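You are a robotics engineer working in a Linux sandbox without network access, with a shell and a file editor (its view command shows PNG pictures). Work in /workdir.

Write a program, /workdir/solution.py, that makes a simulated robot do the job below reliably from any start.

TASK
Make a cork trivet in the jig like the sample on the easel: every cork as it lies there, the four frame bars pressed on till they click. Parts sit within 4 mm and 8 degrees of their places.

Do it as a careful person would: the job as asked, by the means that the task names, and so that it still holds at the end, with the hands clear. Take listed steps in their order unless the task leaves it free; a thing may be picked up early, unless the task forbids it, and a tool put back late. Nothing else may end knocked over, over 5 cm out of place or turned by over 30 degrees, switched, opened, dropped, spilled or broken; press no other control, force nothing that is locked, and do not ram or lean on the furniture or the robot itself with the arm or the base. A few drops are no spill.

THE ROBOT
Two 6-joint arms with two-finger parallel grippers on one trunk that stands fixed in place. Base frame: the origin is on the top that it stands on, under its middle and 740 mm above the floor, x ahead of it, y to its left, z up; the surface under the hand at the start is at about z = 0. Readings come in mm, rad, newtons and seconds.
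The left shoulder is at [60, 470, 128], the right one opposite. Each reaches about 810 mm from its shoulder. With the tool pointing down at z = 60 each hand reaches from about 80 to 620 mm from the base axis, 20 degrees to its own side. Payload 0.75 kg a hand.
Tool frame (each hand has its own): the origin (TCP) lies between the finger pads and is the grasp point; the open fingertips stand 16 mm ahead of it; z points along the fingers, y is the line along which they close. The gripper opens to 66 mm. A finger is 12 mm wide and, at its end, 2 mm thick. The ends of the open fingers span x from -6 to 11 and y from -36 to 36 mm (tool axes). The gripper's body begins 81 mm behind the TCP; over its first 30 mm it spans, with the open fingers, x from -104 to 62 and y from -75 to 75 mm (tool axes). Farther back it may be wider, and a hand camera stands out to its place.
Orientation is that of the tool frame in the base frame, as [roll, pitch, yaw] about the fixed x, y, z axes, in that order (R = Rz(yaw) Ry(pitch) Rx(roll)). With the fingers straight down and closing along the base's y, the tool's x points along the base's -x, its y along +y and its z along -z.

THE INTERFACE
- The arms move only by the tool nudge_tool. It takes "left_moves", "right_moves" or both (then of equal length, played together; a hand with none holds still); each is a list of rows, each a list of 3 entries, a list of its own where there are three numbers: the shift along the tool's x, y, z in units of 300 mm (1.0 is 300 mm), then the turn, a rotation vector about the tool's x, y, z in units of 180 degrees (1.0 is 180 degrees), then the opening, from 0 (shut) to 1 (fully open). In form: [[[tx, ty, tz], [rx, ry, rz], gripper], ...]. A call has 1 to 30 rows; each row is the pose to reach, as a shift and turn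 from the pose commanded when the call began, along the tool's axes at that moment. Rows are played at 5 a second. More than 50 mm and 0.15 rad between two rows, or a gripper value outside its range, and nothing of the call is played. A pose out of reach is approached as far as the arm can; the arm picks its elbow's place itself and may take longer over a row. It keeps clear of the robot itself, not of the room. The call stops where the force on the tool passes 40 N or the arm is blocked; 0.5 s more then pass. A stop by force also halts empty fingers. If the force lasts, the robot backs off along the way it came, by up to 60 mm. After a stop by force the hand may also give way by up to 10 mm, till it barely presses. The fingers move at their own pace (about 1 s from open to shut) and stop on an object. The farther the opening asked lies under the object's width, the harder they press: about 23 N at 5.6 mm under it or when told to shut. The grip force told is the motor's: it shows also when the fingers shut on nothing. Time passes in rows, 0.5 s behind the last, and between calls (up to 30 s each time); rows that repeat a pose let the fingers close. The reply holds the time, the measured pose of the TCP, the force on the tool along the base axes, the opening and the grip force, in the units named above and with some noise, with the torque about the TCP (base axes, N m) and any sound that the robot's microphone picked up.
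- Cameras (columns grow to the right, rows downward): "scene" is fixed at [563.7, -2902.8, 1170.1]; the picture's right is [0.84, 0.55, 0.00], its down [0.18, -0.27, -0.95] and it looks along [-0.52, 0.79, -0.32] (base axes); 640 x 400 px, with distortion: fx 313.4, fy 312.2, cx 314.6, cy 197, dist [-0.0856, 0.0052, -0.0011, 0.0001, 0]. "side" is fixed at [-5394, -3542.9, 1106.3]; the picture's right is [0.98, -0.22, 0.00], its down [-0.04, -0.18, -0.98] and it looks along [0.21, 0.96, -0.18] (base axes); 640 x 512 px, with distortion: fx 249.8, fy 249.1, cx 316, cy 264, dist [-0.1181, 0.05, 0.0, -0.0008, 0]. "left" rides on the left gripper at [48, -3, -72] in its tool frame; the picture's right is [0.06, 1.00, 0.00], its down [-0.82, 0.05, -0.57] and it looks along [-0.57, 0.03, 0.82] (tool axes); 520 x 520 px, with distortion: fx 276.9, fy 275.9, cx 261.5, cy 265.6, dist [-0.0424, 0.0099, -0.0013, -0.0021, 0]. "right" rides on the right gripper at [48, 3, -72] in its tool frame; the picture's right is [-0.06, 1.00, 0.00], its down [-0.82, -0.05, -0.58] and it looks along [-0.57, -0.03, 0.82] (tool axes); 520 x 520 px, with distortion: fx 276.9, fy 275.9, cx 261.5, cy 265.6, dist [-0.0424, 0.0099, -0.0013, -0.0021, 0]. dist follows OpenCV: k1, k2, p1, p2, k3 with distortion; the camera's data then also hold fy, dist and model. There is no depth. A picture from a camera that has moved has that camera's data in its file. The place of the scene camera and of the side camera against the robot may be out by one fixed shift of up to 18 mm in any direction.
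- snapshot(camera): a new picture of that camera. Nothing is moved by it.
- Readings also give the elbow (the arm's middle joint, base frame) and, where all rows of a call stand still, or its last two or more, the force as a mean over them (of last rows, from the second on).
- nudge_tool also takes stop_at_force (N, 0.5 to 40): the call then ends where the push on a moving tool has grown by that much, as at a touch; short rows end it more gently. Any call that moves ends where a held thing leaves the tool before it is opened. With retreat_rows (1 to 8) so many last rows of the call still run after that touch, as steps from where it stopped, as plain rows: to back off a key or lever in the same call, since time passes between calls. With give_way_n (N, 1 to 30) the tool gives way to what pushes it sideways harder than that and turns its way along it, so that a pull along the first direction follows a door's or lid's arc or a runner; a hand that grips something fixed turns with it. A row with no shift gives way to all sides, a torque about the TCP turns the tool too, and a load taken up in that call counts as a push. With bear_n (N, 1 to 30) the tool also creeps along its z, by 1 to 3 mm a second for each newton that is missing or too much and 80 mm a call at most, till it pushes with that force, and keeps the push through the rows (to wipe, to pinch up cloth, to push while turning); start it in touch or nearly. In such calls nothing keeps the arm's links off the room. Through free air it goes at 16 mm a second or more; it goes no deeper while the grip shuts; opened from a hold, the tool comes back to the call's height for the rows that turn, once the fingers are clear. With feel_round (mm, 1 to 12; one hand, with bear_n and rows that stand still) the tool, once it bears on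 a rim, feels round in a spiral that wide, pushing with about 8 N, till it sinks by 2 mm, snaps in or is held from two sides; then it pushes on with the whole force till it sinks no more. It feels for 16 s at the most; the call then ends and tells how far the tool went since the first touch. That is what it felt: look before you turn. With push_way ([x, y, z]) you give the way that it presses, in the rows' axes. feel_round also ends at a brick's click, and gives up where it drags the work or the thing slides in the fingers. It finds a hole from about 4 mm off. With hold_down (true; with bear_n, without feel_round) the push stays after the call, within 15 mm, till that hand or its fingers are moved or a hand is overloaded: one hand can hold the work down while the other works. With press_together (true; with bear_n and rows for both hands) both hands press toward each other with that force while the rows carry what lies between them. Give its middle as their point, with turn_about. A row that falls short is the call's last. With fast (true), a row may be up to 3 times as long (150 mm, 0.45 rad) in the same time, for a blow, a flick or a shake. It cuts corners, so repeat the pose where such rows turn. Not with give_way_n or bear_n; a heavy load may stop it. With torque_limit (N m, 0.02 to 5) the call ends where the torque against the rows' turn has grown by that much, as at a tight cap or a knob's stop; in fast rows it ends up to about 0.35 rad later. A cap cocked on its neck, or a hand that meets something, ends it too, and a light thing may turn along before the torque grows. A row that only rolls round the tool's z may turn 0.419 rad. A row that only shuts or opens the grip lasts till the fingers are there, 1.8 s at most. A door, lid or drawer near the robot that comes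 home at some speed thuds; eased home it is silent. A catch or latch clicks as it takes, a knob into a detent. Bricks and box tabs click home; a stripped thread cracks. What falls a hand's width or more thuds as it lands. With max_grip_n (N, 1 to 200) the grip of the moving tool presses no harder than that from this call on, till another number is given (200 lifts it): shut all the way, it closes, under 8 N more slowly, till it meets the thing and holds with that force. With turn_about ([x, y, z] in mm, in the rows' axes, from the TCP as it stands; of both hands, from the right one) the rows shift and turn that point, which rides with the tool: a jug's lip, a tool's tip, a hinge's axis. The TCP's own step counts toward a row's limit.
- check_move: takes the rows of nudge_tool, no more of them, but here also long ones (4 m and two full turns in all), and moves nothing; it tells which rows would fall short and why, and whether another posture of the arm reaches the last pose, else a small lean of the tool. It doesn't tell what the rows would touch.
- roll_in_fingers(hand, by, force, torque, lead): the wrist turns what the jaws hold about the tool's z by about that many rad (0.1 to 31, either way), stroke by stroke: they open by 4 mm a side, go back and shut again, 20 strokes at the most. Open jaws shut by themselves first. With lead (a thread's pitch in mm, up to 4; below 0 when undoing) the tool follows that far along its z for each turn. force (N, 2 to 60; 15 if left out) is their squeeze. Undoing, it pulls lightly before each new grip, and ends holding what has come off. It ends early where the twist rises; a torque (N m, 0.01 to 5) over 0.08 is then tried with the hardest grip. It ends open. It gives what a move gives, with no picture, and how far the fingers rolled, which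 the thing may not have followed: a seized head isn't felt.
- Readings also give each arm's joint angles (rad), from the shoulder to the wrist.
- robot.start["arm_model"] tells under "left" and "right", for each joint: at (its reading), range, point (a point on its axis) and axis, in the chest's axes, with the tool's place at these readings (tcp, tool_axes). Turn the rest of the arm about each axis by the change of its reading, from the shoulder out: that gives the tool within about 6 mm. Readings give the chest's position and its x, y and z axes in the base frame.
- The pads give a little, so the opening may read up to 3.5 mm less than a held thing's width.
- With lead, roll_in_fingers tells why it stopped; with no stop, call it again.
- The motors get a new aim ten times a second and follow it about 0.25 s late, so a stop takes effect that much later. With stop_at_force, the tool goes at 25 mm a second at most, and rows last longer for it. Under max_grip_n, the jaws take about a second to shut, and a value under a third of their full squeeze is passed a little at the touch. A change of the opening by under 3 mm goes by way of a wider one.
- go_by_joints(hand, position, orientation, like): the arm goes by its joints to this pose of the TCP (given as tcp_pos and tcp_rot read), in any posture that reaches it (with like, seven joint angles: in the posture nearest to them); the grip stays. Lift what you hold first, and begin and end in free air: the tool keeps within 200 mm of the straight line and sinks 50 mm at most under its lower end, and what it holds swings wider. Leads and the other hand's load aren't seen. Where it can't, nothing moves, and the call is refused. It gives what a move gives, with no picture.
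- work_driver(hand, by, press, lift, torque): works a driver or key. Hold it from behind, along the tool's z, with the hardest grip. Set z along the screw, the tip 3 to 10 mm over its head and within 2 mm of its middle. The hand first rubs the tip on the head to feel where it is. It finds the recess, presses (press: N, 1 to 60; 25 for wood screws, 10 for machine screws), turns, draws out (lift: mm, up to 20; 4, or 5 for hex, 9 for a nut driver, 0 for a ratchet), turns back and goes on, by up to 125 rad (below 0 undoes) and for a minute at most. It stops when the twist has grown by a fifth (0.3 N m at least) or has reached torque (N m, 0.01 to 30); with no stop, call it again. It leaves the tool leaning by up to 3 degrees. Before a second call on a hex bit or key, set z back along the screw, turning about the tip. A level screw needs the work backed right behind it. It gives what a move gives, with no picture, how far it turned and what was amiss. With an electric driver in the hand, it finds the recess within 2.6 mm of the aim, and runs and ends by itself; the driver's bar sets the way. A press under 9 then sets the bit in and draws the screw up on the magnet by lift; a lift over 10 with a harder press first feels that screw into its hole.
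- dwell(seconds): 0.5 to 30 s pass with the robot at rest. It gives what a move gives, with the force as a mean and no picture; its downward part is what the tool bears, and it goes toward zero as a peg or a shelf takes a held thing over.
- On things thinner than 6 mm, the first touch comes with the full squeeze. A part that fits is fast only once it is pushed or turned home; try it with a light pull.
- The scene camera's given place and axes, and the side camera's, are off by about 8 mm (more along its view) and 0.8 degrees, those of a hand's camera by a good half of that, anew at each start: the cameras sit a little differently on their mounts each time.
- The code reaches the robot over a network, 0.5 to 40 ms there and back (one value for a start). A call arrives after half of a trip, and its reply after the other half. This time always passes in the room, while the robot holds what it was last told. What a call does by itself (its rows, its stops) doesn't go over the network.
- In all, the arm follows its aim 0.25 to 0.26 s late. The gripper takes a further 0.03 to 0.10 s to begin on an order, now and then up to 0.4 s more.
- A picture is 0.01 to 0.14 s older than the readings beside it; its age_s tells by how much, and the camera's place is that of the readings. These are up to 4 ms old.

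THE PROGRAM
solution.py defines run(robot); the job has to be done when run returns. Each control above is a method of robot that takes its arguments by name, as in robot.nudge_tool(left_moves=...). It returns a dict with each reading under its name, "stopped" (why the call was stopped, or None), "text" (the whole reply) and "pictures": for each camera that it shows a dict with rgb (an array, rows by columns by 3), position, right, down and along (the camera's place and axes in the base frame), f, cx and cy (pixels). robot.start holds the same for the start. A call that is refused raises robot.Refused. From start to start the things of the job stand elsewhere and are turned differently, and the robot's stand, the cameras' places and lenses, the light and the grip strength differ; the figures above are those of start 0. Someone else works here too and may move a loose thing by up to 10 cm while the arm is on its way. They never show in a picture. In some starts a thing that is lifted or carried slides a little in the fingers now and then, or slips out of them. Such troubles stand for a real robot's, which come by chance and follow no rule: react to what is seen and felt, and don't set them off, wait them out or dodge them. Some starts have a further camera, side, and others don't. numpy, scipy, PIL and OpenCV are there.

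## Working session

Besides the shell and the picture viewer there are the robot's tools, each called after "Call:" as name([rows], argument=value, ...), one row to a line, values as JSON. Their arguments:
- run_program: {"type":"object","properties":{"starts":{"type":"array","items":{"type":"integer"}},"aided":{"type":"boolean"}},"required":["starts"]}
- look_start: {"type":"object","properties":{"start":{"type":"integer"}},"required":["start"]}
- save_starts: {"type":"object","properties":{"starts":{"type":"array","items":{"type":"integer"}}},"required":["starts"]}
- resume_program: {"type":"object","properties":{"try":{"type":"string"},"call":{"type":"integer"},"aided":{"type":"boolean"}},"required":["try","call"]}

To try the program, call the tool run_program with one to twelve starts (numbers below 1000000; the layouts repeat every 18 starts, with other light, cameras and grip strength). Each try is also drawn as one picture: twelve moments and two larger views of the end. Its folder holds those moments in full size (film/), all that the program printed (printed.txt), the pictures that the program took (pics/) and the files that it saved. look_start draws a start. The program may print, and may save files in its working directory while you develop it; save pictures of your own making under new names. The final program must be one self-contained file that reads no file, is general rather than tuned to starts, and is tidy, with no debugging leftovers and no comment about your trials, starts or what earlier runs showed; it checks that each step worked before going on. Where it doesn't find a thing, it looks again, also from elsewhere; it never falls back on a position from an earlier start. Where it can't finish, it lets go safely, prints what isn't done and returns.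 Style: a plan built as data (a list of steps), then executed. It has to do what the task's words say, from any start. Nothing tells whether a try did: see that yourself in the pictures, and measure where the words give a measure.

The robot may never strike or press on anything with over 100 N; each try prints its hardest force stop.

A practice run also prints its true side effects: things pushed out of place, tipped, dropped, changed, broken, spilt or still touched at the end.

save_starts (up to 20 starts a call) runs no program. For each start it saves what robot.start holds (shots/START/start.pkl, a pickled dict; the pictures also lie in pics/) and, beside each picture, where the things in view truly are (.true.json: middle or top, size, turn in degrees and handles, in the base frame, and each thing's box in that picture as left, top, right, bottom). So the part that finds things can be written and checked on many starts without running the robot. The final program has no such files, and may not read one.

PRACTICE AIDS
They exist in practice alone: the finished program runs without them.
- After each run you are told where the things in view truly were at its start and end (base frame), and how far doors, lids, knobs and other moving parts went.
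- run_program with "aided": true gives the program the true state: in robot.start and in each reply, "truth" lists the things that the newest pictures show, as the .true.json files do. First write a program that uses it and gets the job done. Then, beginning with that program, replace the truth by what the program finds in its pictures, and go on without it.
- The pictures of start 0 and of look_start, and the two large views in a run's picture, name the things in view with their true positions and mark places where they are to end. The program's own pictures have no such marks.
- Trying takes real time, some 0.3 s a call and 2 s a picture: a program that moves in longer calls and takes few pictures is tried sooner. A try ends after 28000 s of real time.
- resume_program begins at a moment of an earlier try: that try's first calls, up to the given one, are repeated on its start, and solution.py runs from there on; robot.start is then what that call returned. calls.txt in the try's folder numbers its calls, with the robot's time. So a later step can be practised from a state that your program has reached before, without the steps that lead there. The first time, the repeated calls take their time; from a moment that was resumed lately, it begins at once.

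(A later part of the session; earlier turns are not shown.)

```bash
cd /workdir; cat src/p1_geometry.py src/p2_arm.py
```

```text
"""Make a cork trivet in the jig like the sample on the easel.

Each arm first calibrates itself by looking at the board and at its own fingers. The hand
cameras then find the parts and read the sample, a plan is drawn up as a list of steps, and
each step is carried out and checked by sight. Lengths are in mm and angles in rad; poses
are 4 x 4 matrices.
"""
import itertools
from contextlib import suppress
from dataclasses import dataclass, field
from functools import cache, cached_property, partial

import cv2
import numpy as np
from scipy.optimize import least_squares, minimize
from scipy.spatial.transform import Rotation


class Trouble(Exception):
    """Something did not go as it should."""


# ---------------------------------------------------------------------------- geometry

def shift(x=0.0, y=0.0, z=0.0):
    pose = np.eye(4)
    pose[:3, 3] = x, y, z
    return pose


def turn(x=0.0, y=0.0, z=0.0):
    pose = np.eye(4)
    pose[:3, :3] = cv2.Rodrigues(np.array([x, y, z], float))[0]
    return pose


def planar(x, y, yaw, z=0.0):
    return shift(x, y, z) @ turn(z=yaw)


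def from_twist(v):
    return shift(*v[:3]) @ turn(*v[3:])


def to_twist(pose):
    return np.r_[pose[:3, 3], Rotation.from_matrix(pose[:3, :3]).as_rotvec()]


def inverse(pose):
    result = np.eye(4)
    result[:3, :3] = pose[:3, :3].T
    result[:3, 3] = -pose[:3, :3].T @ pose[:3, 3]
    return result


def apply(pose, points):
    return np.asarray(points, float) @ pose[:3, :3].T + pose[:3, 3]


def yaw_of(pose):
    return np.arctan2(pose[1, 0], pose[0, 0])


def wrap(angle, period=2 * np.pi):
    return (angle + period / 2) % period - period / 2


def norm(v, axis=-1):
    return np.linalg.norm(v, axis=axis)


def unit(v):
    v = np.asarray(v, float)
    return v / np.maximum(norm(v), 1e-9)[..., None]


def grid(*axes):
    return np.stack(np.meshgrid(*axes, indexing="ij"), -1).astype(float)


# ---------------------------------------------------------------------------- the arms

UPPER_ARM, ELBOW_BEND, FOREARM, HAND = 305.9, 0.1974, 300.0, 199.3
JOINT_LOW = np.array([-2.9, -1.7, 0.68, -1.4, 0.25, -2.95])   # the elbow keeps off full stretch
JOINT_HIGH = np.array([2.9, 1.17, 2.9, 1.4, 2.14, 2.95])
LONGEST_REACH, FULL_OPENING = 586.0, 66.0
TIPS = shift(3.4, 0, 16)                # the point between the fingertips, in the tool frame
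DOWN = turn(y=np.pi)                    # fingers down, closing along y
CAMERA_MOUNT = {
    "left": shift(47.5, -3, -71.5) @ turn(-0.4901, -0.4613, 1.4603),
    "right": shift(47.5, 3, -71.7) @ turn(-0.4693, -0.4978, 1.5750),
}
# Expected size of an arm's errors: six joint zeros, the sag of three joints, the camera mount.
ERROR_SIZE = np.r_[0.04, 0.03, 0.03, 0.07, 0.05, 0.08, [0.004] * 3, [4.0] * 3, [0.008] * 3]
SHOULDER_BAND_SLOPE = np.array([-57e-6, 30e-6])     # sag and friction grow with each mm of reach


class Arm:
    """One arm: its geometry, its errors as calibrated, and the friction in its joints.

    Joint angles q are as the motors read them. Poses are the true ones, of the fingertips.
    """

    def __init__(self, robot, side):
        self.robot, self.side = robot, side
        self.shoulder = np.add(robot.start["chest position"],
                               robot.start["arm_model"][side]["point"][1])
        self.outward = np.sign(self.shoulder[1])
        self.errors = np.zeros(len(ERROR_SIZE))
        self.reading = robot.start
        self.grip = 1.0
        self.load = None                # the part held, with its pose in the fingertips' frame
        self.clicks = 0                 # catches heard to take, less those heard to come undone
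        self.table_colours = []
        # To move, a joint needs its command to lead it by band[0] +- band[1].
        self.band = np.array([[0, -19, -7, 0, 0, 0], [2.4, 17, 7.5, 1.5, 3.5, 3.5]]).T / 1000
        self.band_spread = np.einsum("j,ab->jab", np.array([1, 4, 3, 2, 2, 2]) ** 2 / 1e6, np.eye(2))
        self.command = self.forward(self.q + self.lead(self.q, 0))
        self.in_step = False

    def forward(self, q):
        """The tool frame at these joint angles."""
        return (shift(*self.shoulder) @ turn(z=q[0]) @ turn(y=q[1] + ELBOW_BEND)
                @ shift(z=UPPER_ARM) @ turn(y=q[2] - ELBOW_BEND) @ shift(z=FOREARM)
                @ turn(z=q[3]) @ turn(y=q[4]) @ turn(z=q[5]) @ shift(z=HAND))

    @staticmethod
    def bend(reach, height):
        """Shoulder and elbow angles that put the wrist there."""
        cosine = (reach ** 2 + height ** 2 - UPPER_ARM ** 2 - FOREARM ** 2) / (2 * UPPER_ARM * FOREARM)
        elbow = np.arccos(np.clip(cosine, -1, 1))
        inner = np.arctan2(FOREARM * np.sin(elbow), UPPER_ARM + FOREARM * np.cos(elbow))
        return np.arctan2(reach, height) - inner - ELBOW_BEND, elbow + ELBOW_BEND

    def backward(self, tool):
        """The joint angles for this tool frame."""
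        wrist = tool[:3, 3] - HAND * tool[:3, 2] - self.shoulder
        waist = np.arctan2(wrist[1], wrist[0])
        shoulder, elbow = self.bend(norm(wrist[:2]), wrist[2])
        m = (turn(z=waist) @ turn(y=shoulder + elbow)).T[:3, :3] @ tool[:3, :3]
        return np.array([waist, shoulder, elbow, np.arctan2(m[1, 2], m[0, 2]),
                         np.arccos(np.clip(m[2, 2], -1, 1)), np.arctan2(m[2, 1], -m[2, 0])])

    @staticmethod
    def joint_error(q, errors):
        upper, fore, hand = np.sin([q[1] + ELBOW_BEND, q[1] + q[2], q[1] + q[2] + q[4]])
        sag = errors[6:9] * [2 * upper + fore, fore + 0.3 * hand, hand]
        return errors[:6] + [0, sag[0], sag[1], 0, sag[2], 0]

    def mount(self, errors=None):
        errors = self.errors if errors is None else errors
        return CAMERA_MOUNT[self.side] @ from_twist(errors[9:])

    def camera_at(self, q, errors=None):
        errors = self.errors if errors is None else errors
        return self.forward(q + self.joint_error(q, errors)) @ self.mount(errors)

    def pose_at(self, q):
        return self.forward(q + self.joint_error(q, self.errors)) @ TIPS

    def joints_for(self, pose):
        true = self.backward(pose @ inverse(TIPS))
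        return true - self.joint_error(true - self.errors[:6], self.errors)

    @property
    def q(self):
        tool = shift(*self.reading[self.side + "_tcp_pos"])
        tool[:3, :3] = Rotation.from_euler("xyz", self.reading[self.side + "_tcp_rot"]).as_matrix()
        return self.backward(tool)

    @property
    def pose(self):
        return self.pose_at(self.q)

    @property
    def opening(self):
        return self.reading[self.side + "_opening"]

    def send(self, commands):
        """Plays commanded tool frames; it is trouble if the arm stops or falls short."""
        rows, last = [], self.command
        for command in commands:
            step = to_twist(inverse(last) @ command)
            count = int(max(norm(step[:3]) / 48, norm(step[3:]) / 0.145)) + 1
            rows += [last @ from_twist(step * (k + 1) / count) for k in range(count)]
            last = command
        while rows:
            steps = np.array([to_twist(inverse(self.command) @ row) for row in rows[:30]])
            count = int(np.argmax(np.r_[norm(steps[:, 3:]) > 2.9, True]))
            moves = [[(s[:3] / 300).tolist(), (s[3:] / np.pi).tolist(), float(self.grip)]
                     for s in steps[:count]]
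            self.reading = self.robot.nudge_tool(**{self.side + "_moves": moves})
            self.command, rows = rows[count - 1], rows[count:]
            heard = str(self.reading.get("heard"))
            self.clicks += heard.count("snap") + heard.count("click") - heard.count("pop")
            faults = [why for name, why in self.reading.items() if name == "stopped" or "out of reach" in name]
            if any(faults):
                self.command, self.in_step = self.forward(self.q), False
                raise Trouble(f"the {self.side} arm fell short: {next(filter(None, faults))}")

    def get_in_step(self):
        """Sets the robot's commanded pose to a known one. Only for free air."""
        if not self.in_step:
            angles = Rotation.from_matrix(self.command[:3, :3]).as_euler("xyz")
            with suppress(self.robot.Refused):
                self.reading = self.robot.go_by_joints(
                    hand=self.side, position=self.command[:3, 3].tolist(),
                    orientation=angles.tolist(), like=self.reading[self.side + "_joint angles"])
                self.in_step = not self.reading["stopped"]

    def lead(self, q, way):
        """How far each joint's command must lead it against weight and friction."""
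        band = self.band.copy()
        band[1] += SHOULDER_BAND_SLOPE * (self.spread(q)[1] - 400)
        return band[:, 0] + way * band[:, 1]

    def follow(self, path, learn=True):
        """Moves through joint angles, each joint led by as much as it needs."""
        start = self.q
        commands, behind, way = [], start, np.zeros(6)
        for q in path:
            moving = np.abs(q - behind) > 0.0008
            way, behind = np.where(moving, np.sign(q - behind), way), np.where(moving, q, behind)
            commands.append(self.forward(q + self.lead(q, way)))
        self.send(commands)
        if learn:
            self.learn_friction(way, norm(path[-1] - start), len(path))

    def learn_friction(self, way, travel, rows):
        """A Kalman update of each joint's band from the lead at which it came to rest."""
        surprise = self.backward(self.command) - self.q - self.lead(self.q, way)
        drift = np.array([0.7, 1.5, 1.5, 1.5, 1.5, 1.5]) ** 2 / 1e6 * (0.05 + min(4 * travel, 2.0))
        noise = np.array([1.6, 3.5, 4, 2.5, 4, 3]) ** 2 / 1e6 * (1 + (10 * travel / rows) ** 2)
        for j in range(6):
            spread = self.band_spread[j] + np.diag([drift[j], drift[j] / 8])
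            if way[j]:
                h = np.array([1.0, way[j]])
                gain = spread @ h / (h @ spread @ h + noise[j])
                self.band[j] += gain * np.clip(surprise[j], -0.012, 0.012)
                spread -= np.outer(gain, h @ spread)
            self.band_spread[j] = spread
        self.band[:, 1] = np.clip(self.band[:, 1], 0.0005, [0.006, 0.03, 0.012, 0.006, 0.008, 0.008])

    def line(self, goal, step):
        """Joint angles along the straight way from here to a pose."""
        here = self.pose
        move = to_twist(inverse(here) @ goal)
        count = int(max(norm(move[:3]) / step, norm(move[3:]) / 0.08)) + 1
        return [np.clip(self.joints_for(here @ from_twist(move * (k + 1) / count)), JOINT_LOW - 0.08, JOINT_HIGH + 0.03)
                for k in range(count)]

    def slide(self, goal, step=8.0, learn=True):
        self.follow(self.line(goal, step), learn)

    def settle(self, goal, tolerance, step=8.0):
        """Slides to a pose and nudges the hand until it rests this near to it; tells how near it got."""
        for attempt in range(7):
            path = self.line(goal, 3.0 if attempt else step)
            self.follow(path + path[-1:])
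            miss = norm((self.pose - goal)[:3, 3] * [1, 1, 0.4])
            LOG("    settle", attempt, (self.pose - goal)[:3, 3])  # dev
            if miss < tolerance * (1 + 0.1 * attempt) or (attempt and miss > 6):
                break
        return miss

    @staticmethod
    def spread(q):
        """A posture as waist angle, the wrist's reach and height, and the hand's three angles."""
        reach = UPPER_ARM * np.sin(q[1] + ELBOW_BEND) + FOREARM * np.sin(q[1] + q[2])
        height = UPPER_ARM * np.cos(q[1] + ELBOW_BEND) + FOREARM * np.cos(q[1] + q[2])
        return np.array([q[0], reach, height, q[3], q[1] + q[2] + q[4], q[5]])

    def gather(self, waist, reach, height, roll, pitch, spin):
        shoulder, elbow = self.bend(reach, height)
        q = np.array([waist, shoulder, elbow, roll, pitch - shoulder - elbow, spin])
        return np.clip(q, JOINT_LOW - 0.08, JOINT_HIGH + 0.03)

    def drawn_in(self, q, reach, rise, swing):
        """This posture with the wrist raised, swung round the shoulder and no farther out than reach."""
        posture = self.spread(q) + [swing, 0, rise, 0, 0, 0]
        posture[1] = min(posture[1], reach, np.sqrt(max(LONGEST_REACH ** 2 - posture[2] ** 2, 0)))
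        return self.gather(*posture)

    def sweep(self, start, end, step=32.0):
        """Joint angles along an arc round the shoulder, with the wrist's height changing evenly."""
        a, b = self.spread(start), self.spread(end)
        change = b - a
        far = norm(change * [max(a[1], b[1]), 1, 1, HAND, HAND, 0])
        count = int(max(far / step, (abs(change[5] - change[0]) + norm(change[3:5])) / 0.13)) + 1
        return [self.gather(*(a + change * (k + 1) / count)) for k in range(count)]

    def set_opening(self, opening):
        self.grip = float(np.clip(opening / FULL_OPENING, 0, 1))
        rows = int(abs(opening - self.opening) / 13) + 2
        self.send([self.command] * rows)
```

```bash
cd /workdir; cat src/p3_pictures.py src/p4_board.py src/p5_room.py
```

```text
# ---------------------------------------------------------------------------- pictures

TABLE_COLOUR = np.array([0.635, 1.0, 0.935])


def finger_corners(opening):
    """For each finger, two corners of its tip and the edges that run up from them (tool frame)."""
    return [(*apply(TIPS, [[5, s * (0.505 * opening + 1.9), 0], [-5, s * 0.505 * opening, 0]]),
             np.array([0.2, s * 0.43, -1]), np.array([-0.36, s * 0.1, -1])) for s in (-1, 1)]


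class Picture:
    """A picture from a hand camera, with the true pose of that camera."""

    def __init__(self, arm):
        data = arm.robot.snapshot(camera=arm.side)["pictures"][arm.side]
        self.arm, self.opening = arm, arm.opening
        self.rgb = cv2.GaussianBlur(data["rgb"].astype(np.float32), (0, 0), 0.5)
        self.balance()
        self.focal = np.array([data["f"], data.get("fy", data["f"])])
        self.middle = np.array([data["cx"], data["cy"]])
        self.distortion = np.array(data.get("dist", np.zeros(5)), float)
        read = shift(*data["position"])
        axes = np.array([data["right"], data["down"], data["along"]]).T
        read[:3, :3] = Rotation.from_matrix(axes).as_matrix()
        self.q = arm.backward(read @ inverse(CAMERA_MOUNT[arm.side]))

    def balance(self):
        """Evens out the camera's colour cast and notes its exposure, both by the table's colour."""
        pixels = self.rgb[::6, ::6].reshape(-1, 3)
        red, green, blue = pixels.T
        table = pixels[(green > 1.25 * red) & (blue > 0.8 * green) & (green > 70)]
        if len(table) > 800:
            self.arm.table_colours.append(np.median(table, axis=0))
        seen = np.array(self.arm.table_colours or [150 * TABLE_COLOUR])
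        self.rgb *= TABLE_COLOUR / np.median(seen / seen[:, 1:2], axis=0)
        self.brightness = seen[-1, 1]

    @cached_property
    def colours(self):
        """Where each colour shows, and where the picture shows anything but the black robot."""
        red, green, blue = np.moveaxis(self.rgb + 1, -1, 0)
        g, b = green / red, blue / green
        paleness = g + 0.1 * np.log(green / self.brightness)
        robot = (self.rgb.max(-1) < 95) & (np.ptp(self.rgb, axis=-1) < 6 + 0.15 * green)
        masks = dict(
            table=(g > 1.2) & (b > 0.78), wall=(g > 1.1) & (b < 0.78), warm=g < 1.1,
            red=(g < 0.62) & (b > 0.92), brown=(g > 0.45) & (paleness < 0.65) & (b > 0.48) & (b < 0.9),
            pale=(paleness > 0.65) & (g < 1.12) & (b > 0.47) & (b < 0.74 + 0.004 * np.maximum(green - 215, 0)),
            gold=(g > 0.55) & (g < 1.08) & (b < 0.47),
            white=(g > 0.85) & (g < 1.1) & (b > 0.8) & (green > 110))
        colours = {name: mask & ~robot for name, mask in masks.items()}
        colours["cork"] = colours["pale"] | colours["red"]
        colours["dark"] = red < 0.78 * cv2.morphologyEx(red, cv2.MORPH_CLOSE, np.ones((17, 17)))
        robot = cv2.erode(robot.astype(np.uint8), np.ones((5, 5))) | self.fingers
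        colours["seen"] = 1 - cv2.dilate(robot, np.ones((9, 9)))
        return colours

    @cached_property
    def fingers(self):
        """A mask of the two wedges that the fingers take up."""
        mask = np.zeros(self.rgb.shape[:2], np.uint8)
        for near, far, outer, inner in finger_corners(self.opening):
            a, b, c, d = self.pixels(apply(inverse(self.arm.mount()), [near + 30 * outer, near, far, far + 30 * inner]))
            corners = [b + 900 * unit(a - b), b, c, c + 900 * unit(d - c)]
            cv2.fillConvexPoly(mask, np.array(corners, np.int32), 1)
        return mask

    @property
    def pose(self):
        return self.arm.camera_at(self.q)

    def pixels(self, points):
        """Where points of the camera's frame show; far outside if they are not before it."""
        depth = np.maximum(points[..., 2], 1e-3)
        x, y = points[..., 0] / depth, points[..., 1] / depth
        k1, k2, p1, p2, k3 = self.distortion
        r2 = np.minimum(x * x + y * y, 3.0)
        scale = 1 + r2 * (k1 + r2 * (k2 + r2 * k3))
        bent = np.stack([x * scale + 2 * p1 * x * y + p2 * (r2 + 2 * x * x),
                         y * scale + 2 * p2 * x * y + p1 * (r2 + 2 * y * y)], -1)
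        return np.where(r2[..., None] < 3.0, bent * self.focal + self.middle, -1000.0)

    def project(self, points):
        return self.pixels(apply(inverse(self.pose), points))


def sample(image, pixels, outside=0.0):
    """The image's values at an array of pixels of any shape."""
    flat = np.reshape(pixels, (-1, 2)).astype(np.float32)
    padded = np.resize(flat, (len(flat) // 1024 + 1, 1024, 2))
    values = cv2.remap(np.asarray(image, np.float32), padded, None, cv2.INTER_LINEAR, borderValue=(outside,) * 4)
    return values.reshape((-1,) + image.shape[2:])[:len(flat)].reshape(pixels.shape[:-1] + image.shape[2:])


def edge(start, end, outward, kind=0, spacing=3.0):
    """Rows of point, tangent, outward direction and kind along a straight edge."""
    start, end = np.array(start, float), np.array(end, float)
    count = max(2, int(norm(end - start) / spacing))
    points = start + (np.arange(count)[:, None] + 0.5) / count * (end - start)
    return np.c_[points, np.tile(np.r_[unit(end - start), outward, kind], (count, 1))]


def moved_edges(pose, edges):
    rotation = pose[:3, :3].T
    return np.c_[apply(pose, edges[:, :3]), edges[:, 3:6] @ rotation, edges[:, 6:9] @ rotation, edges[:, 9]]


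@dataclass
class Fit:
    """The pose of a thing in a camera's frame, and how well the picture bears it out."""
    pose: np.ndarray
    information: np.ndarray
    kinds: np.ndarray
    matched: np.ndarray
    visible: np.ndarray

    def count(self, *kinds):
        return int(self.matched[np.isin(self.kinds, kinds)].sum())

    def share(self, *kinds):
        """How much of these edges was found, of what is in view (a third of them at the least)."""
        chosen = np.isin(self.kinds, kinds)
        return self.count(*kinds) / max(self.visible[chosen].sum(), chosen.sum() / 3)


def find_edges(picture, edges, judge, radius, clear):
    """Searches across each model edge (camera frame) for the step in colour that judge likes.

    judge(inside, outside, step, kinds) gives the strength of the step and where it may count;
    clear is a mask of where the thing is not hidden.
    """
    points = edges[:, :3]
    centre = picture.pixels(points)
    along = unit(picture.pixels(points + 0.1 * edges[:, 3:6]) - centre)
    across = np.c_[-along[:, 1], along[:, 0]]
    across *= np.sign(np.sum((picture.pixels(points + 0.1 * edges[:, 6:9]) - centre) * across, 1))[:, None]
    offsets = np.arange(-radius - 3.5, radius + 3.6, 0.5)
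    profile = sample(picture.rgb, centre[:, None] + across[:, None] * offsets[:, None], np.nan)
    inside, outside = profile[:, 1:-11] + 1, profile[:, 11:-1] + 1
    strength, allowed = judge(inside, outside, profile[:, 8:-4] - profile[:, 4:-8], edges[:, 9:])
    strength = np.nan_to_num(strength)
    before, here, after = strength[:, :-2], strength[:, 1:-1], strength[:, 2:]
    offsets = offsets[7:-7]
    score = here * allowed[:, 1:-1] * (here >= before) * (here >= after) * (1 - 0.5 * (offsets / radius) ** 2)
    best = np.arange(len(edges)), score.argmax(1)
    fraction = (before - after)[best] / np.minimum((before - 2 * here + after)[best], -1e-6)
    found = centre + across * (offsets[best[1]] + 0.25 * np.clip(fraction, -1, 1))[:, None]
    visible = sample(clear, centre) > 0.5
    return found, across, (score[best] > 0) & visible, visible


def fit_edges(picture, guess, outline, judge, doubt, radii, clear=None):
    """Moves a thing from its guessed pose (camera frame) until its outline lies on the picture's.

    outline(eye) gives the edges as seen from a point of the thing's frame; doubt is how far off
    the guess may be, along and about the thing's axes.
    """
    move, clear = np.zeros(6), 1 - picture.fingers if clear is None else clear
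    for radius in radii:
        pose = guess @ from_twist(move)
        edges = outline(inverse(pose)[:3, 3])
        found, across, usable, visible = find_edges(picture, moved_edges(pose, edges), judge, radius, clear)

        def misses(v):
            shown = picture.pixels(apply(guess @ from_twist(v), edges[:, :3]))
            return np.sum((shown - found) * across, 1) * usable

        steps = np.diag([1e-2] * 3 + [1e-4] * 3)
        slopes = np.array([(misses(move + s) - misses(move)) / s.sum() for s in steps]).T
        for scale in max(radius / 6, 0.4) * np.array([2, 1.4, 1, 1, 1]):
            miss = misses(move)
            weight = 1 / (scale ** 2 + miss ** 2) / 4
            information = slopes.T @ (slopes * weight[:, None])
            prior = 1 / np.square(doubt)
            move = move - np.linalg.solve(information + np.diag(prior), slopes.T @ (weight * miss) + prior * move)
    matched = usable & (np.abs(misses(move)) < 1.0)
    return Fit(guess @ from_twist(move), information, edges[:, 9], matched, visible)


# ---------------------------------------------------------------------------- board and fingers

BOARD_HALF, BOARD_TOP, BAR_TOP, JIG_HALF, JIG_TOP, JIG_END = 78.0, 8.0, 24.0, 94.4, 6.0, 49.1
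QUARTERS = [turn(z=k * np.pi / 2) for k in range(4)]


def board_outline(eye, bars=(), jig=True):
    """The board's rim (kind 0), or that of the frame bars on it (1), and the jig's corners (2)."""
    edges = []
    for quarter in QUARTERS:
        rim = edge((BOARD_HALF, -76, BOARD_TOP), (BOARD_HALF, 76, BOARD_TOP), (1, 0, 0))
        for bar in bars:
            rim[bar.covers(apply(quarter, rim[:, :3]), 0.5), 2::7] = BAR_TOP, 1
        if eye @ quarter[:3, 0] > BOARD_HALF:           # from outside, the foot of the side shows
            rim[:, 2], rim[:, 9] = np.where(np.abs(rim[:, 1]) < JIG_END, 0, JIG_TOP), 0
        corners = [edge(*ends, 2) for s in (-1, 1) for ends in (
            [(JIG_HALF, s * 50, JIG_TOP), (JIG_HALF, s * 93.5, JIG_TOP), (1, 0, 0)],
            [(81, s * JIG_END, JIG_TOP), (93.5, s * JIG_END, JIG_TOP), (0, -s, 0)])]
        edges.append(moved_edges(quarter, np.vstack([rim] + corners * jig)))
    return np.vstack(edges)


def judge_board(inside, outside, step, kinds):
    red, green, blue = np.moveaxis(inside, -1, 0)
    wood = ((blue < 0.95 * red) & (green > np.where(kinds, 0.45, 0.68) * red) & (green < 1.08 * red)
            & (outside[..., 2] > 0.7 * outside[..., 0]) & (outside[..., 1] > 0.85 * outside[..., 0]))
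    steel = (blue > 0.72 * red) & (green < 1.3 * red) & (outside[..., 1] / outside[..., 0] > 1.2 * green / red)
    change = 2 * step / (inside + outside)
    strength = np.where(kinds < 2, change[..., 2] - change[..., 0], -step[..., 0] / red)
    return strength, np.where(kinds < 2, wood, steel) & (outside[..., 1] > 0.25 * green) & (strength > 0.1)


def finger_outline(opening):
    """Three edges of each finger as its own camera sees them, in the tool frame."""
    edges = []
    for s, (near, far, outer, inner) in zip((-1, 1), finger_corners(opening)):
        edges += [edge(near + 2 * outer, near + 26 * outer, (1, 0, 0.5), 0, 1.5),
                  edge(far + 2 * inner, far + 30 * inner, (0, -s, 0), 1, 1.5),
                  edge(far + [1, 0, 0], far + [9, 0, 0], (0, -s, 0), 2, 0.7)]
    return np.vstack(edges)


def judge_finger(inside, outside, step, kinds):
    strength = step.max(-1) / (inside.max(-1) + 15)
    return strength, (inside.max(-1) < 75) & (strength > 0.5)


def fit_fingers(picture):
    """The tool frame in the camera's frame, from the outline of the open fingers."""
    edges, mount = finger_outline(picture.opening), picture.arm.mount()
    dark = cv2.GaussianBlur((picture.rgb.max(-1) < 55).astype(np.float32), (0, 0), 1.5)
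    steps = np.arange(-12, 12.1, 1.5)
    shifts = grid(steps, steps, steps).reshape(-1, 1, 3)
    contrast = 0
    for s in (-1, 1):
        points = edges[::3, :3] + s * 1.5 * unit(edges[::3, 6:9]) + shifts
        contrast = contrast - s * sample(dark, picture.pixels(apply(inverse(mount), points))).mean(1)
    guess = inverse(mount) @ shift(*shifts[contrast.argmax(), 0])
    return fit_edges(picture, guess, lambda eye: edges, judge_finger, [3] * 3 + [0.01] * 3, (5, 3, 2), np.ones_like(dark))


def search_board(picture, centre, reach):
    """The board's rough pose: a wooden square with the bare table all round it."""
    red, green, blue = np.moveaxis(picture.rgb, -1, 0)
    wood = (red > blue + 15) & (green > 0.75 * red) & (green < 1.08 * red) & (green > 70)
    table = (green > 1.3 * red) & (green > 50)
    steps = np.arange(-reach - 110, reach + 110.1, 3.0)
    top_view = sample(wood.astype(np.float32) - table,
                      picture.project(grid(centre[0] + steps, centre[1] + steps, [BOARD_TOP])[:, :, 0]))
    best = -np.inf, None
    for yaw in np.radians(np.arange(-45, 45, 5)):
        local = np.abs(apply(turn(z=-yaw), grid(*[np.arange(-36, 37) * 3.0] * 2, [0])[:, :, 0])[..., :2])
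        inner, rim = local.max(-1) < BOARD_HALF, (local.max(-1) < 96) & (local.min(-1) < JIG_END)
        pattern = np.where(inner, 1 / inner.sum(), -1.0 * rim / (rim & ~inner).sum()).astype(np.float32)
        score = cv2.matchTemplate(top_view, pattern, cv2.TM_CCORR)
        i, j = np.unravel_index(score.argmax(), score.shape)
        if score[i, j] > best[0]:
            best = score[i, j], planar(centre[0] + steps[i + 36], centre[1] + steps[j + 36], yaw)
    return best


def whitener(information, extra):
    """Scales a pose's miss to standard deviations, with this much doubt added to the fit's."""
    spread = np.linalg.inv(information + np.diag([1e-4] * 3 + [1.0] * 3)) + np.diag(np.square(extra))
    return np.linalg.cholesky(np.linalg.inv(spread)).T


class Calibration:
    """Estimates the board's pose and both arms' errors from all sightings so far."""

    def __init__(self, arms):
        self.arms, self.board = arms, None
        self.board_sightings, self.finger_sightings = [], []

    def sightings_by(self, arm):
        return sum(seen[0] is arm for seen in self.board_sightings)

    def see_fingers(self, picture):
        fit = fit_fingers(picture)
        good = fit.count(0) >= 20 and fit.count(1) >= 24 and fit.count(2) >= 12
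        if good:
            weights = whitener(fit.information, [0.1] * 3 + [0.002] * 3)
            self.finger_sightings.append((picture.arm, fit.pose, weights))
        return good

    def see_board(self, picture):
        """Adds a sighting of the empty board and the jig; tells whether they were seen."""
        if self.sightings_by(picture.arm) >= 4:
            guess, doubt, radii, needed = self.board, [2, 2, 2, 0.01, 0.01, 0.01], (6, 3, 2), 60
        else:
            centre, reach = ((300, 0), 250) if self.board is None else (self.board[:2, 3], 90)
            score, guess = search_board(picture, centre, reach)
            if score < 0.9:
                return False
            if self.board is not None:
                guess = guess @ turn(z=np.pi / 2 * np.round(wrap(yaw_of(self.board) - yaw_of(guess)) / (np.pi / 2)))
            doubt, radii, needed = [15, 15, 25, 0.1, 0.1, 0.1], (12, 8, 5, 3, 2), 130
        fit = fit_edges(picture, inverse(picture.pose) @ guess, board_outline, judge_board, doubt, radii)
        LOG("see board", fit.matched.sum(), to_twist(inverse(guess) @ picture.pose @ fit.pose))  # dev
        if fit.matched.sum() < needed:
            return False
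        if self.board is None:
            self.board = guess
        self.board_sightings.append((picture.arm, picture.q, fit.pose, whitener(fit.information, [0.25] * 3 + [0.002] * 3)))
        self.update()
        return True

    def update(self):
        """Refits both arms' errors and the board's pose."""
        def unpack(v):
            errors = dict(zip(self.arms, v[:-3].reshape(2, -1) * ERROR_SIZE))
            return errors, planar(v[-3] * 10, v[-2] * 10, v[-1] / 20)

        def misses(v):
            errors, board = unpack(v)
            rows = [weights @ to_twist(inverse(arm.camera_at(q, errors[arm]) @ seen) @ board)
                    for arm, q, seen, weights in self.board_sightings]
            rows += [weights @ to_twist(inverse(arm.mount(errors[arm]) @ seen))
                     for arm, seen, weights in self.finger_sightings]
            return np.concatenate(rows + [v[:-3]])

        start = np.concatenate([arm.errors / ERROR_SIZE for arm in self.arms]
                               + [self.board[:2, 3] / 10, [yaw_of(self.board) * 20]])
        errors, self.board = unpack(least_squares(misses, start, loss="soft_l1", f_scale=3, max_nfev=12).x)
        for arm in self.arms:
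            arm.errors = errors[arm]


# ---------------------------------------------------------------------------- getting about

def box_points(xs, ys, zs):
    return grid(xs, ys, zs).reshape(-1, 3)


@cache
def hand_points(opening=FULL_OPENING):
    """Points on the hull of the hand, in the fingertips' frame: the body and the two wedges of the fingers."""
    return np.vstack([BODY_POINTS] + [box_points(xs, [-opening / 2 - flare, opening / 2 + flare], [z])
                                      for xs, flare, z in (([0], 3, 0), ([-18, 12], 19, -40), ([-32, 20], 37, -76))])


# The rail, the camera, its bracket and the wrist.
BODY_POINTS = np.vstack([
    box_points([-38, 10, 59], [-78, -39, 0, 39, 78], [-95, -127]), box_points([30, 59], [-24, 24], [-76]),
    box_points([75], [-24, 24], [-92, -127]), box_points([-121, -80], [-32, 32], [-97, -161]),
    box_points([-48, 42], [-45, 45], [-170, -215])])
UPPER_ARM_POINTS = np.vstack([box_points([-12], [-14, 14], [310]), box_points([45, 75], [-42, 42], [300])])
SAMPLE_HEIGHT, SAMPLE_LEAN = 85.0, np.radians(55)
TALLEST_PART, CRUISE_HEIGHT = 35.0, 50.0
# How far the wrist may be drawn in, raised and swung aside on its way; the lowest and shortest first.
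DETOURS = sorted(itertools.product((600, 480, 400, 330), (0, 25, 70, 130, 200), (0, 0.3, -0.3, 0.6, -0.6)),
                 key=lambda detour: -0.2 * detour[0] + detour[1] + 250 * abs(detour[2]))


def hand_pose(point, yaw=0.0, tilt=0.0):
    return shift(*point) @ turn(z=yaw) @ DOWN @ turn(y=tilt)


def leaning(arm, pose, lean, pivot=None):
    """The pose with the wrist leant towards the shoulder, about the fingertips or another point."""
    pivot = pose[:3, 3] if pivot is None else pivot
    x, y = unit(pivot[:2] - arm.shoulder[:2])
    return shift(*pivot) @ turn(lean * y, -lean * x) @ shift(*-pivot) @ pose


def raised(pose, height):
    return shift(z=height) @ pose


class Room:
    """What the arms must keep off: the easel, the walls, the robot itself and whatever is behind it."""

    def __init__(self, arms):
        self.arms = arms
        self.easel = None               # its pose on the table, under the sample's middle
        # Walls, by direction and distance. Until seen, they may stand right beside the arms.
        self.walls = [((0, arm.outward), abs(arm.shoulder[1]) + 100) for arm in arms]

    def clearance(self, points):
        x, y, z = points.T
        gaps = [x + 105, np.hypot(x, y) - 36, np.maximum(np.hypot(x, y) - 55, z - 45)]
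        for arm in self.arms:
            radius = norm(points[:, :2] - arm.shoulder[:2])
            gaps += [np.maximum(radius - 100, z - 20), np.maximum(radius - 60, z - 170)]
        gaps += [distance - points[:, :2] @ way for way, distance in self.walls]
        if self.easel is not None:
            x, y, z = apply(inverse(self.easel), points).T
            face = (z - SAMPLE_HEIGHT) * np.cos(SAMPLE_LEAN) - x * np.sin(SAMPLE_LEAN) - 34
            gaps.append(np.max([face, -72 - x, x - 99, np.abs(y) - 96, z - 197], axis=0))
        return np.min(gaps)

    @staticmethod
    def hull(arm, q, opening=FULL_OPENING):
        """Points on the outside of the arm and its hand."""
        true = q + arm.joint_error(q, arm.errors)
        upper_arm = shift(*arm.shoulder) @ turn(z=true[0]) @ turn(y=true[1])
        return np.vstack([apply(upper_arm, UPPER_ARM_POINTS), apply(arm.pose_at(q), hand_points(opening))])

    def room_at(self, arm, pose, margin=0.0, opening=FULL_OPENING, floor=TALLEST_PART):
        """The arm's clearance with its hand at this pose; below zero where it cannot get there."""
        q = arm.joints_for(pose)
        if np.any(q < JOINT_LOW + margin) or np.any(q > JOINT_HIGH - margin):
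            return -100.0
        over_parts = 2 * (apply(pose, BODY_POINTS)[:, 2].min() - floor)
        return min(self.clearance(self.hull(arm, q, opening)), self.guard(arm, q), over_parts)

    @staticmethod
    def guard(arm, q):
        """How far the hand is from where the robot, going by its readings, holds it off the arm's foot."""
        points = apply(arm.forward(q) @ TIPS, hand_points())
        return np.maximum(norm(points[:, :2] - arm.shoulder[:2]) - 92, points[:, 2] - 180).min()

    def path_clearance(self, arm, path):
        """How near the arm and its load come to anything, the things on the table included."""
        points = [self.hull(arm, q) for q in path]
        if arm.load is not None:
            points += [apply(arm.pose_at(q), arm.load.corners()) for q in path]
        points = np.vstack(points)
        return min(self.clearance(points), 2 * (points[:, 2].min() - CRUISE_HEIGHT) + 25, *(self.guard(arm, q) for q in path))

    def route(self, arm, goal):
        """The lowest and most direct way to a pose that keeps clear."""
        start, end = arm.q, arm.joints_for(goal)
        wanted = min(25, self.path_clearance(arm, [start]) - 2, self.path_clearance(arm, [end]) - 2)
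        best = -np.inf, None
        for detour in DETOURS:
            stops = [start, arm.drawn_in(start, *detour), arm.drawn_in(end, *detour), end]
            path = [q for a, b in zip(stops, stops[1:]) if norm(a - b) > 1e-3 for q in arm.sweep(a, b)] or [end]
            clearance = self.path_clearance(arm, path)
            if clearance >= wanted:
                return path
            best = max(best, (clearance, path), key=lambda option: option[0])
        if best[0] < min(wanted, 5):
            raise Trouble(f"the {arm.side} arm finds no free way")
        return best[1]

    def travel(self, arm, goal):
        arm.get_in_step()
        path = self.route(arm, goal)
        arm.follow(path + path[-1:])

    def viewpoint(self, arm, point, distance, yaws, tilt=0.0):
        """A pose within reach from which the point shows above the fingertips."""
        point = np.asarray(point, float)
        for lean in (0, 0.12, -0.12, 0.24, -0.24, 0.36, 0.48, 0.6, 0.72):
            for yaw in yaws:
                pose = hand_pose(point, yaw, tilt) @ shift(0.14 * distance - 32, 0, -distance)
                pose = leaning(arm, pose, lean, point)
                if self.room_at(arm, pose, 0.04) > 25:
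                    return pose
        return None
```

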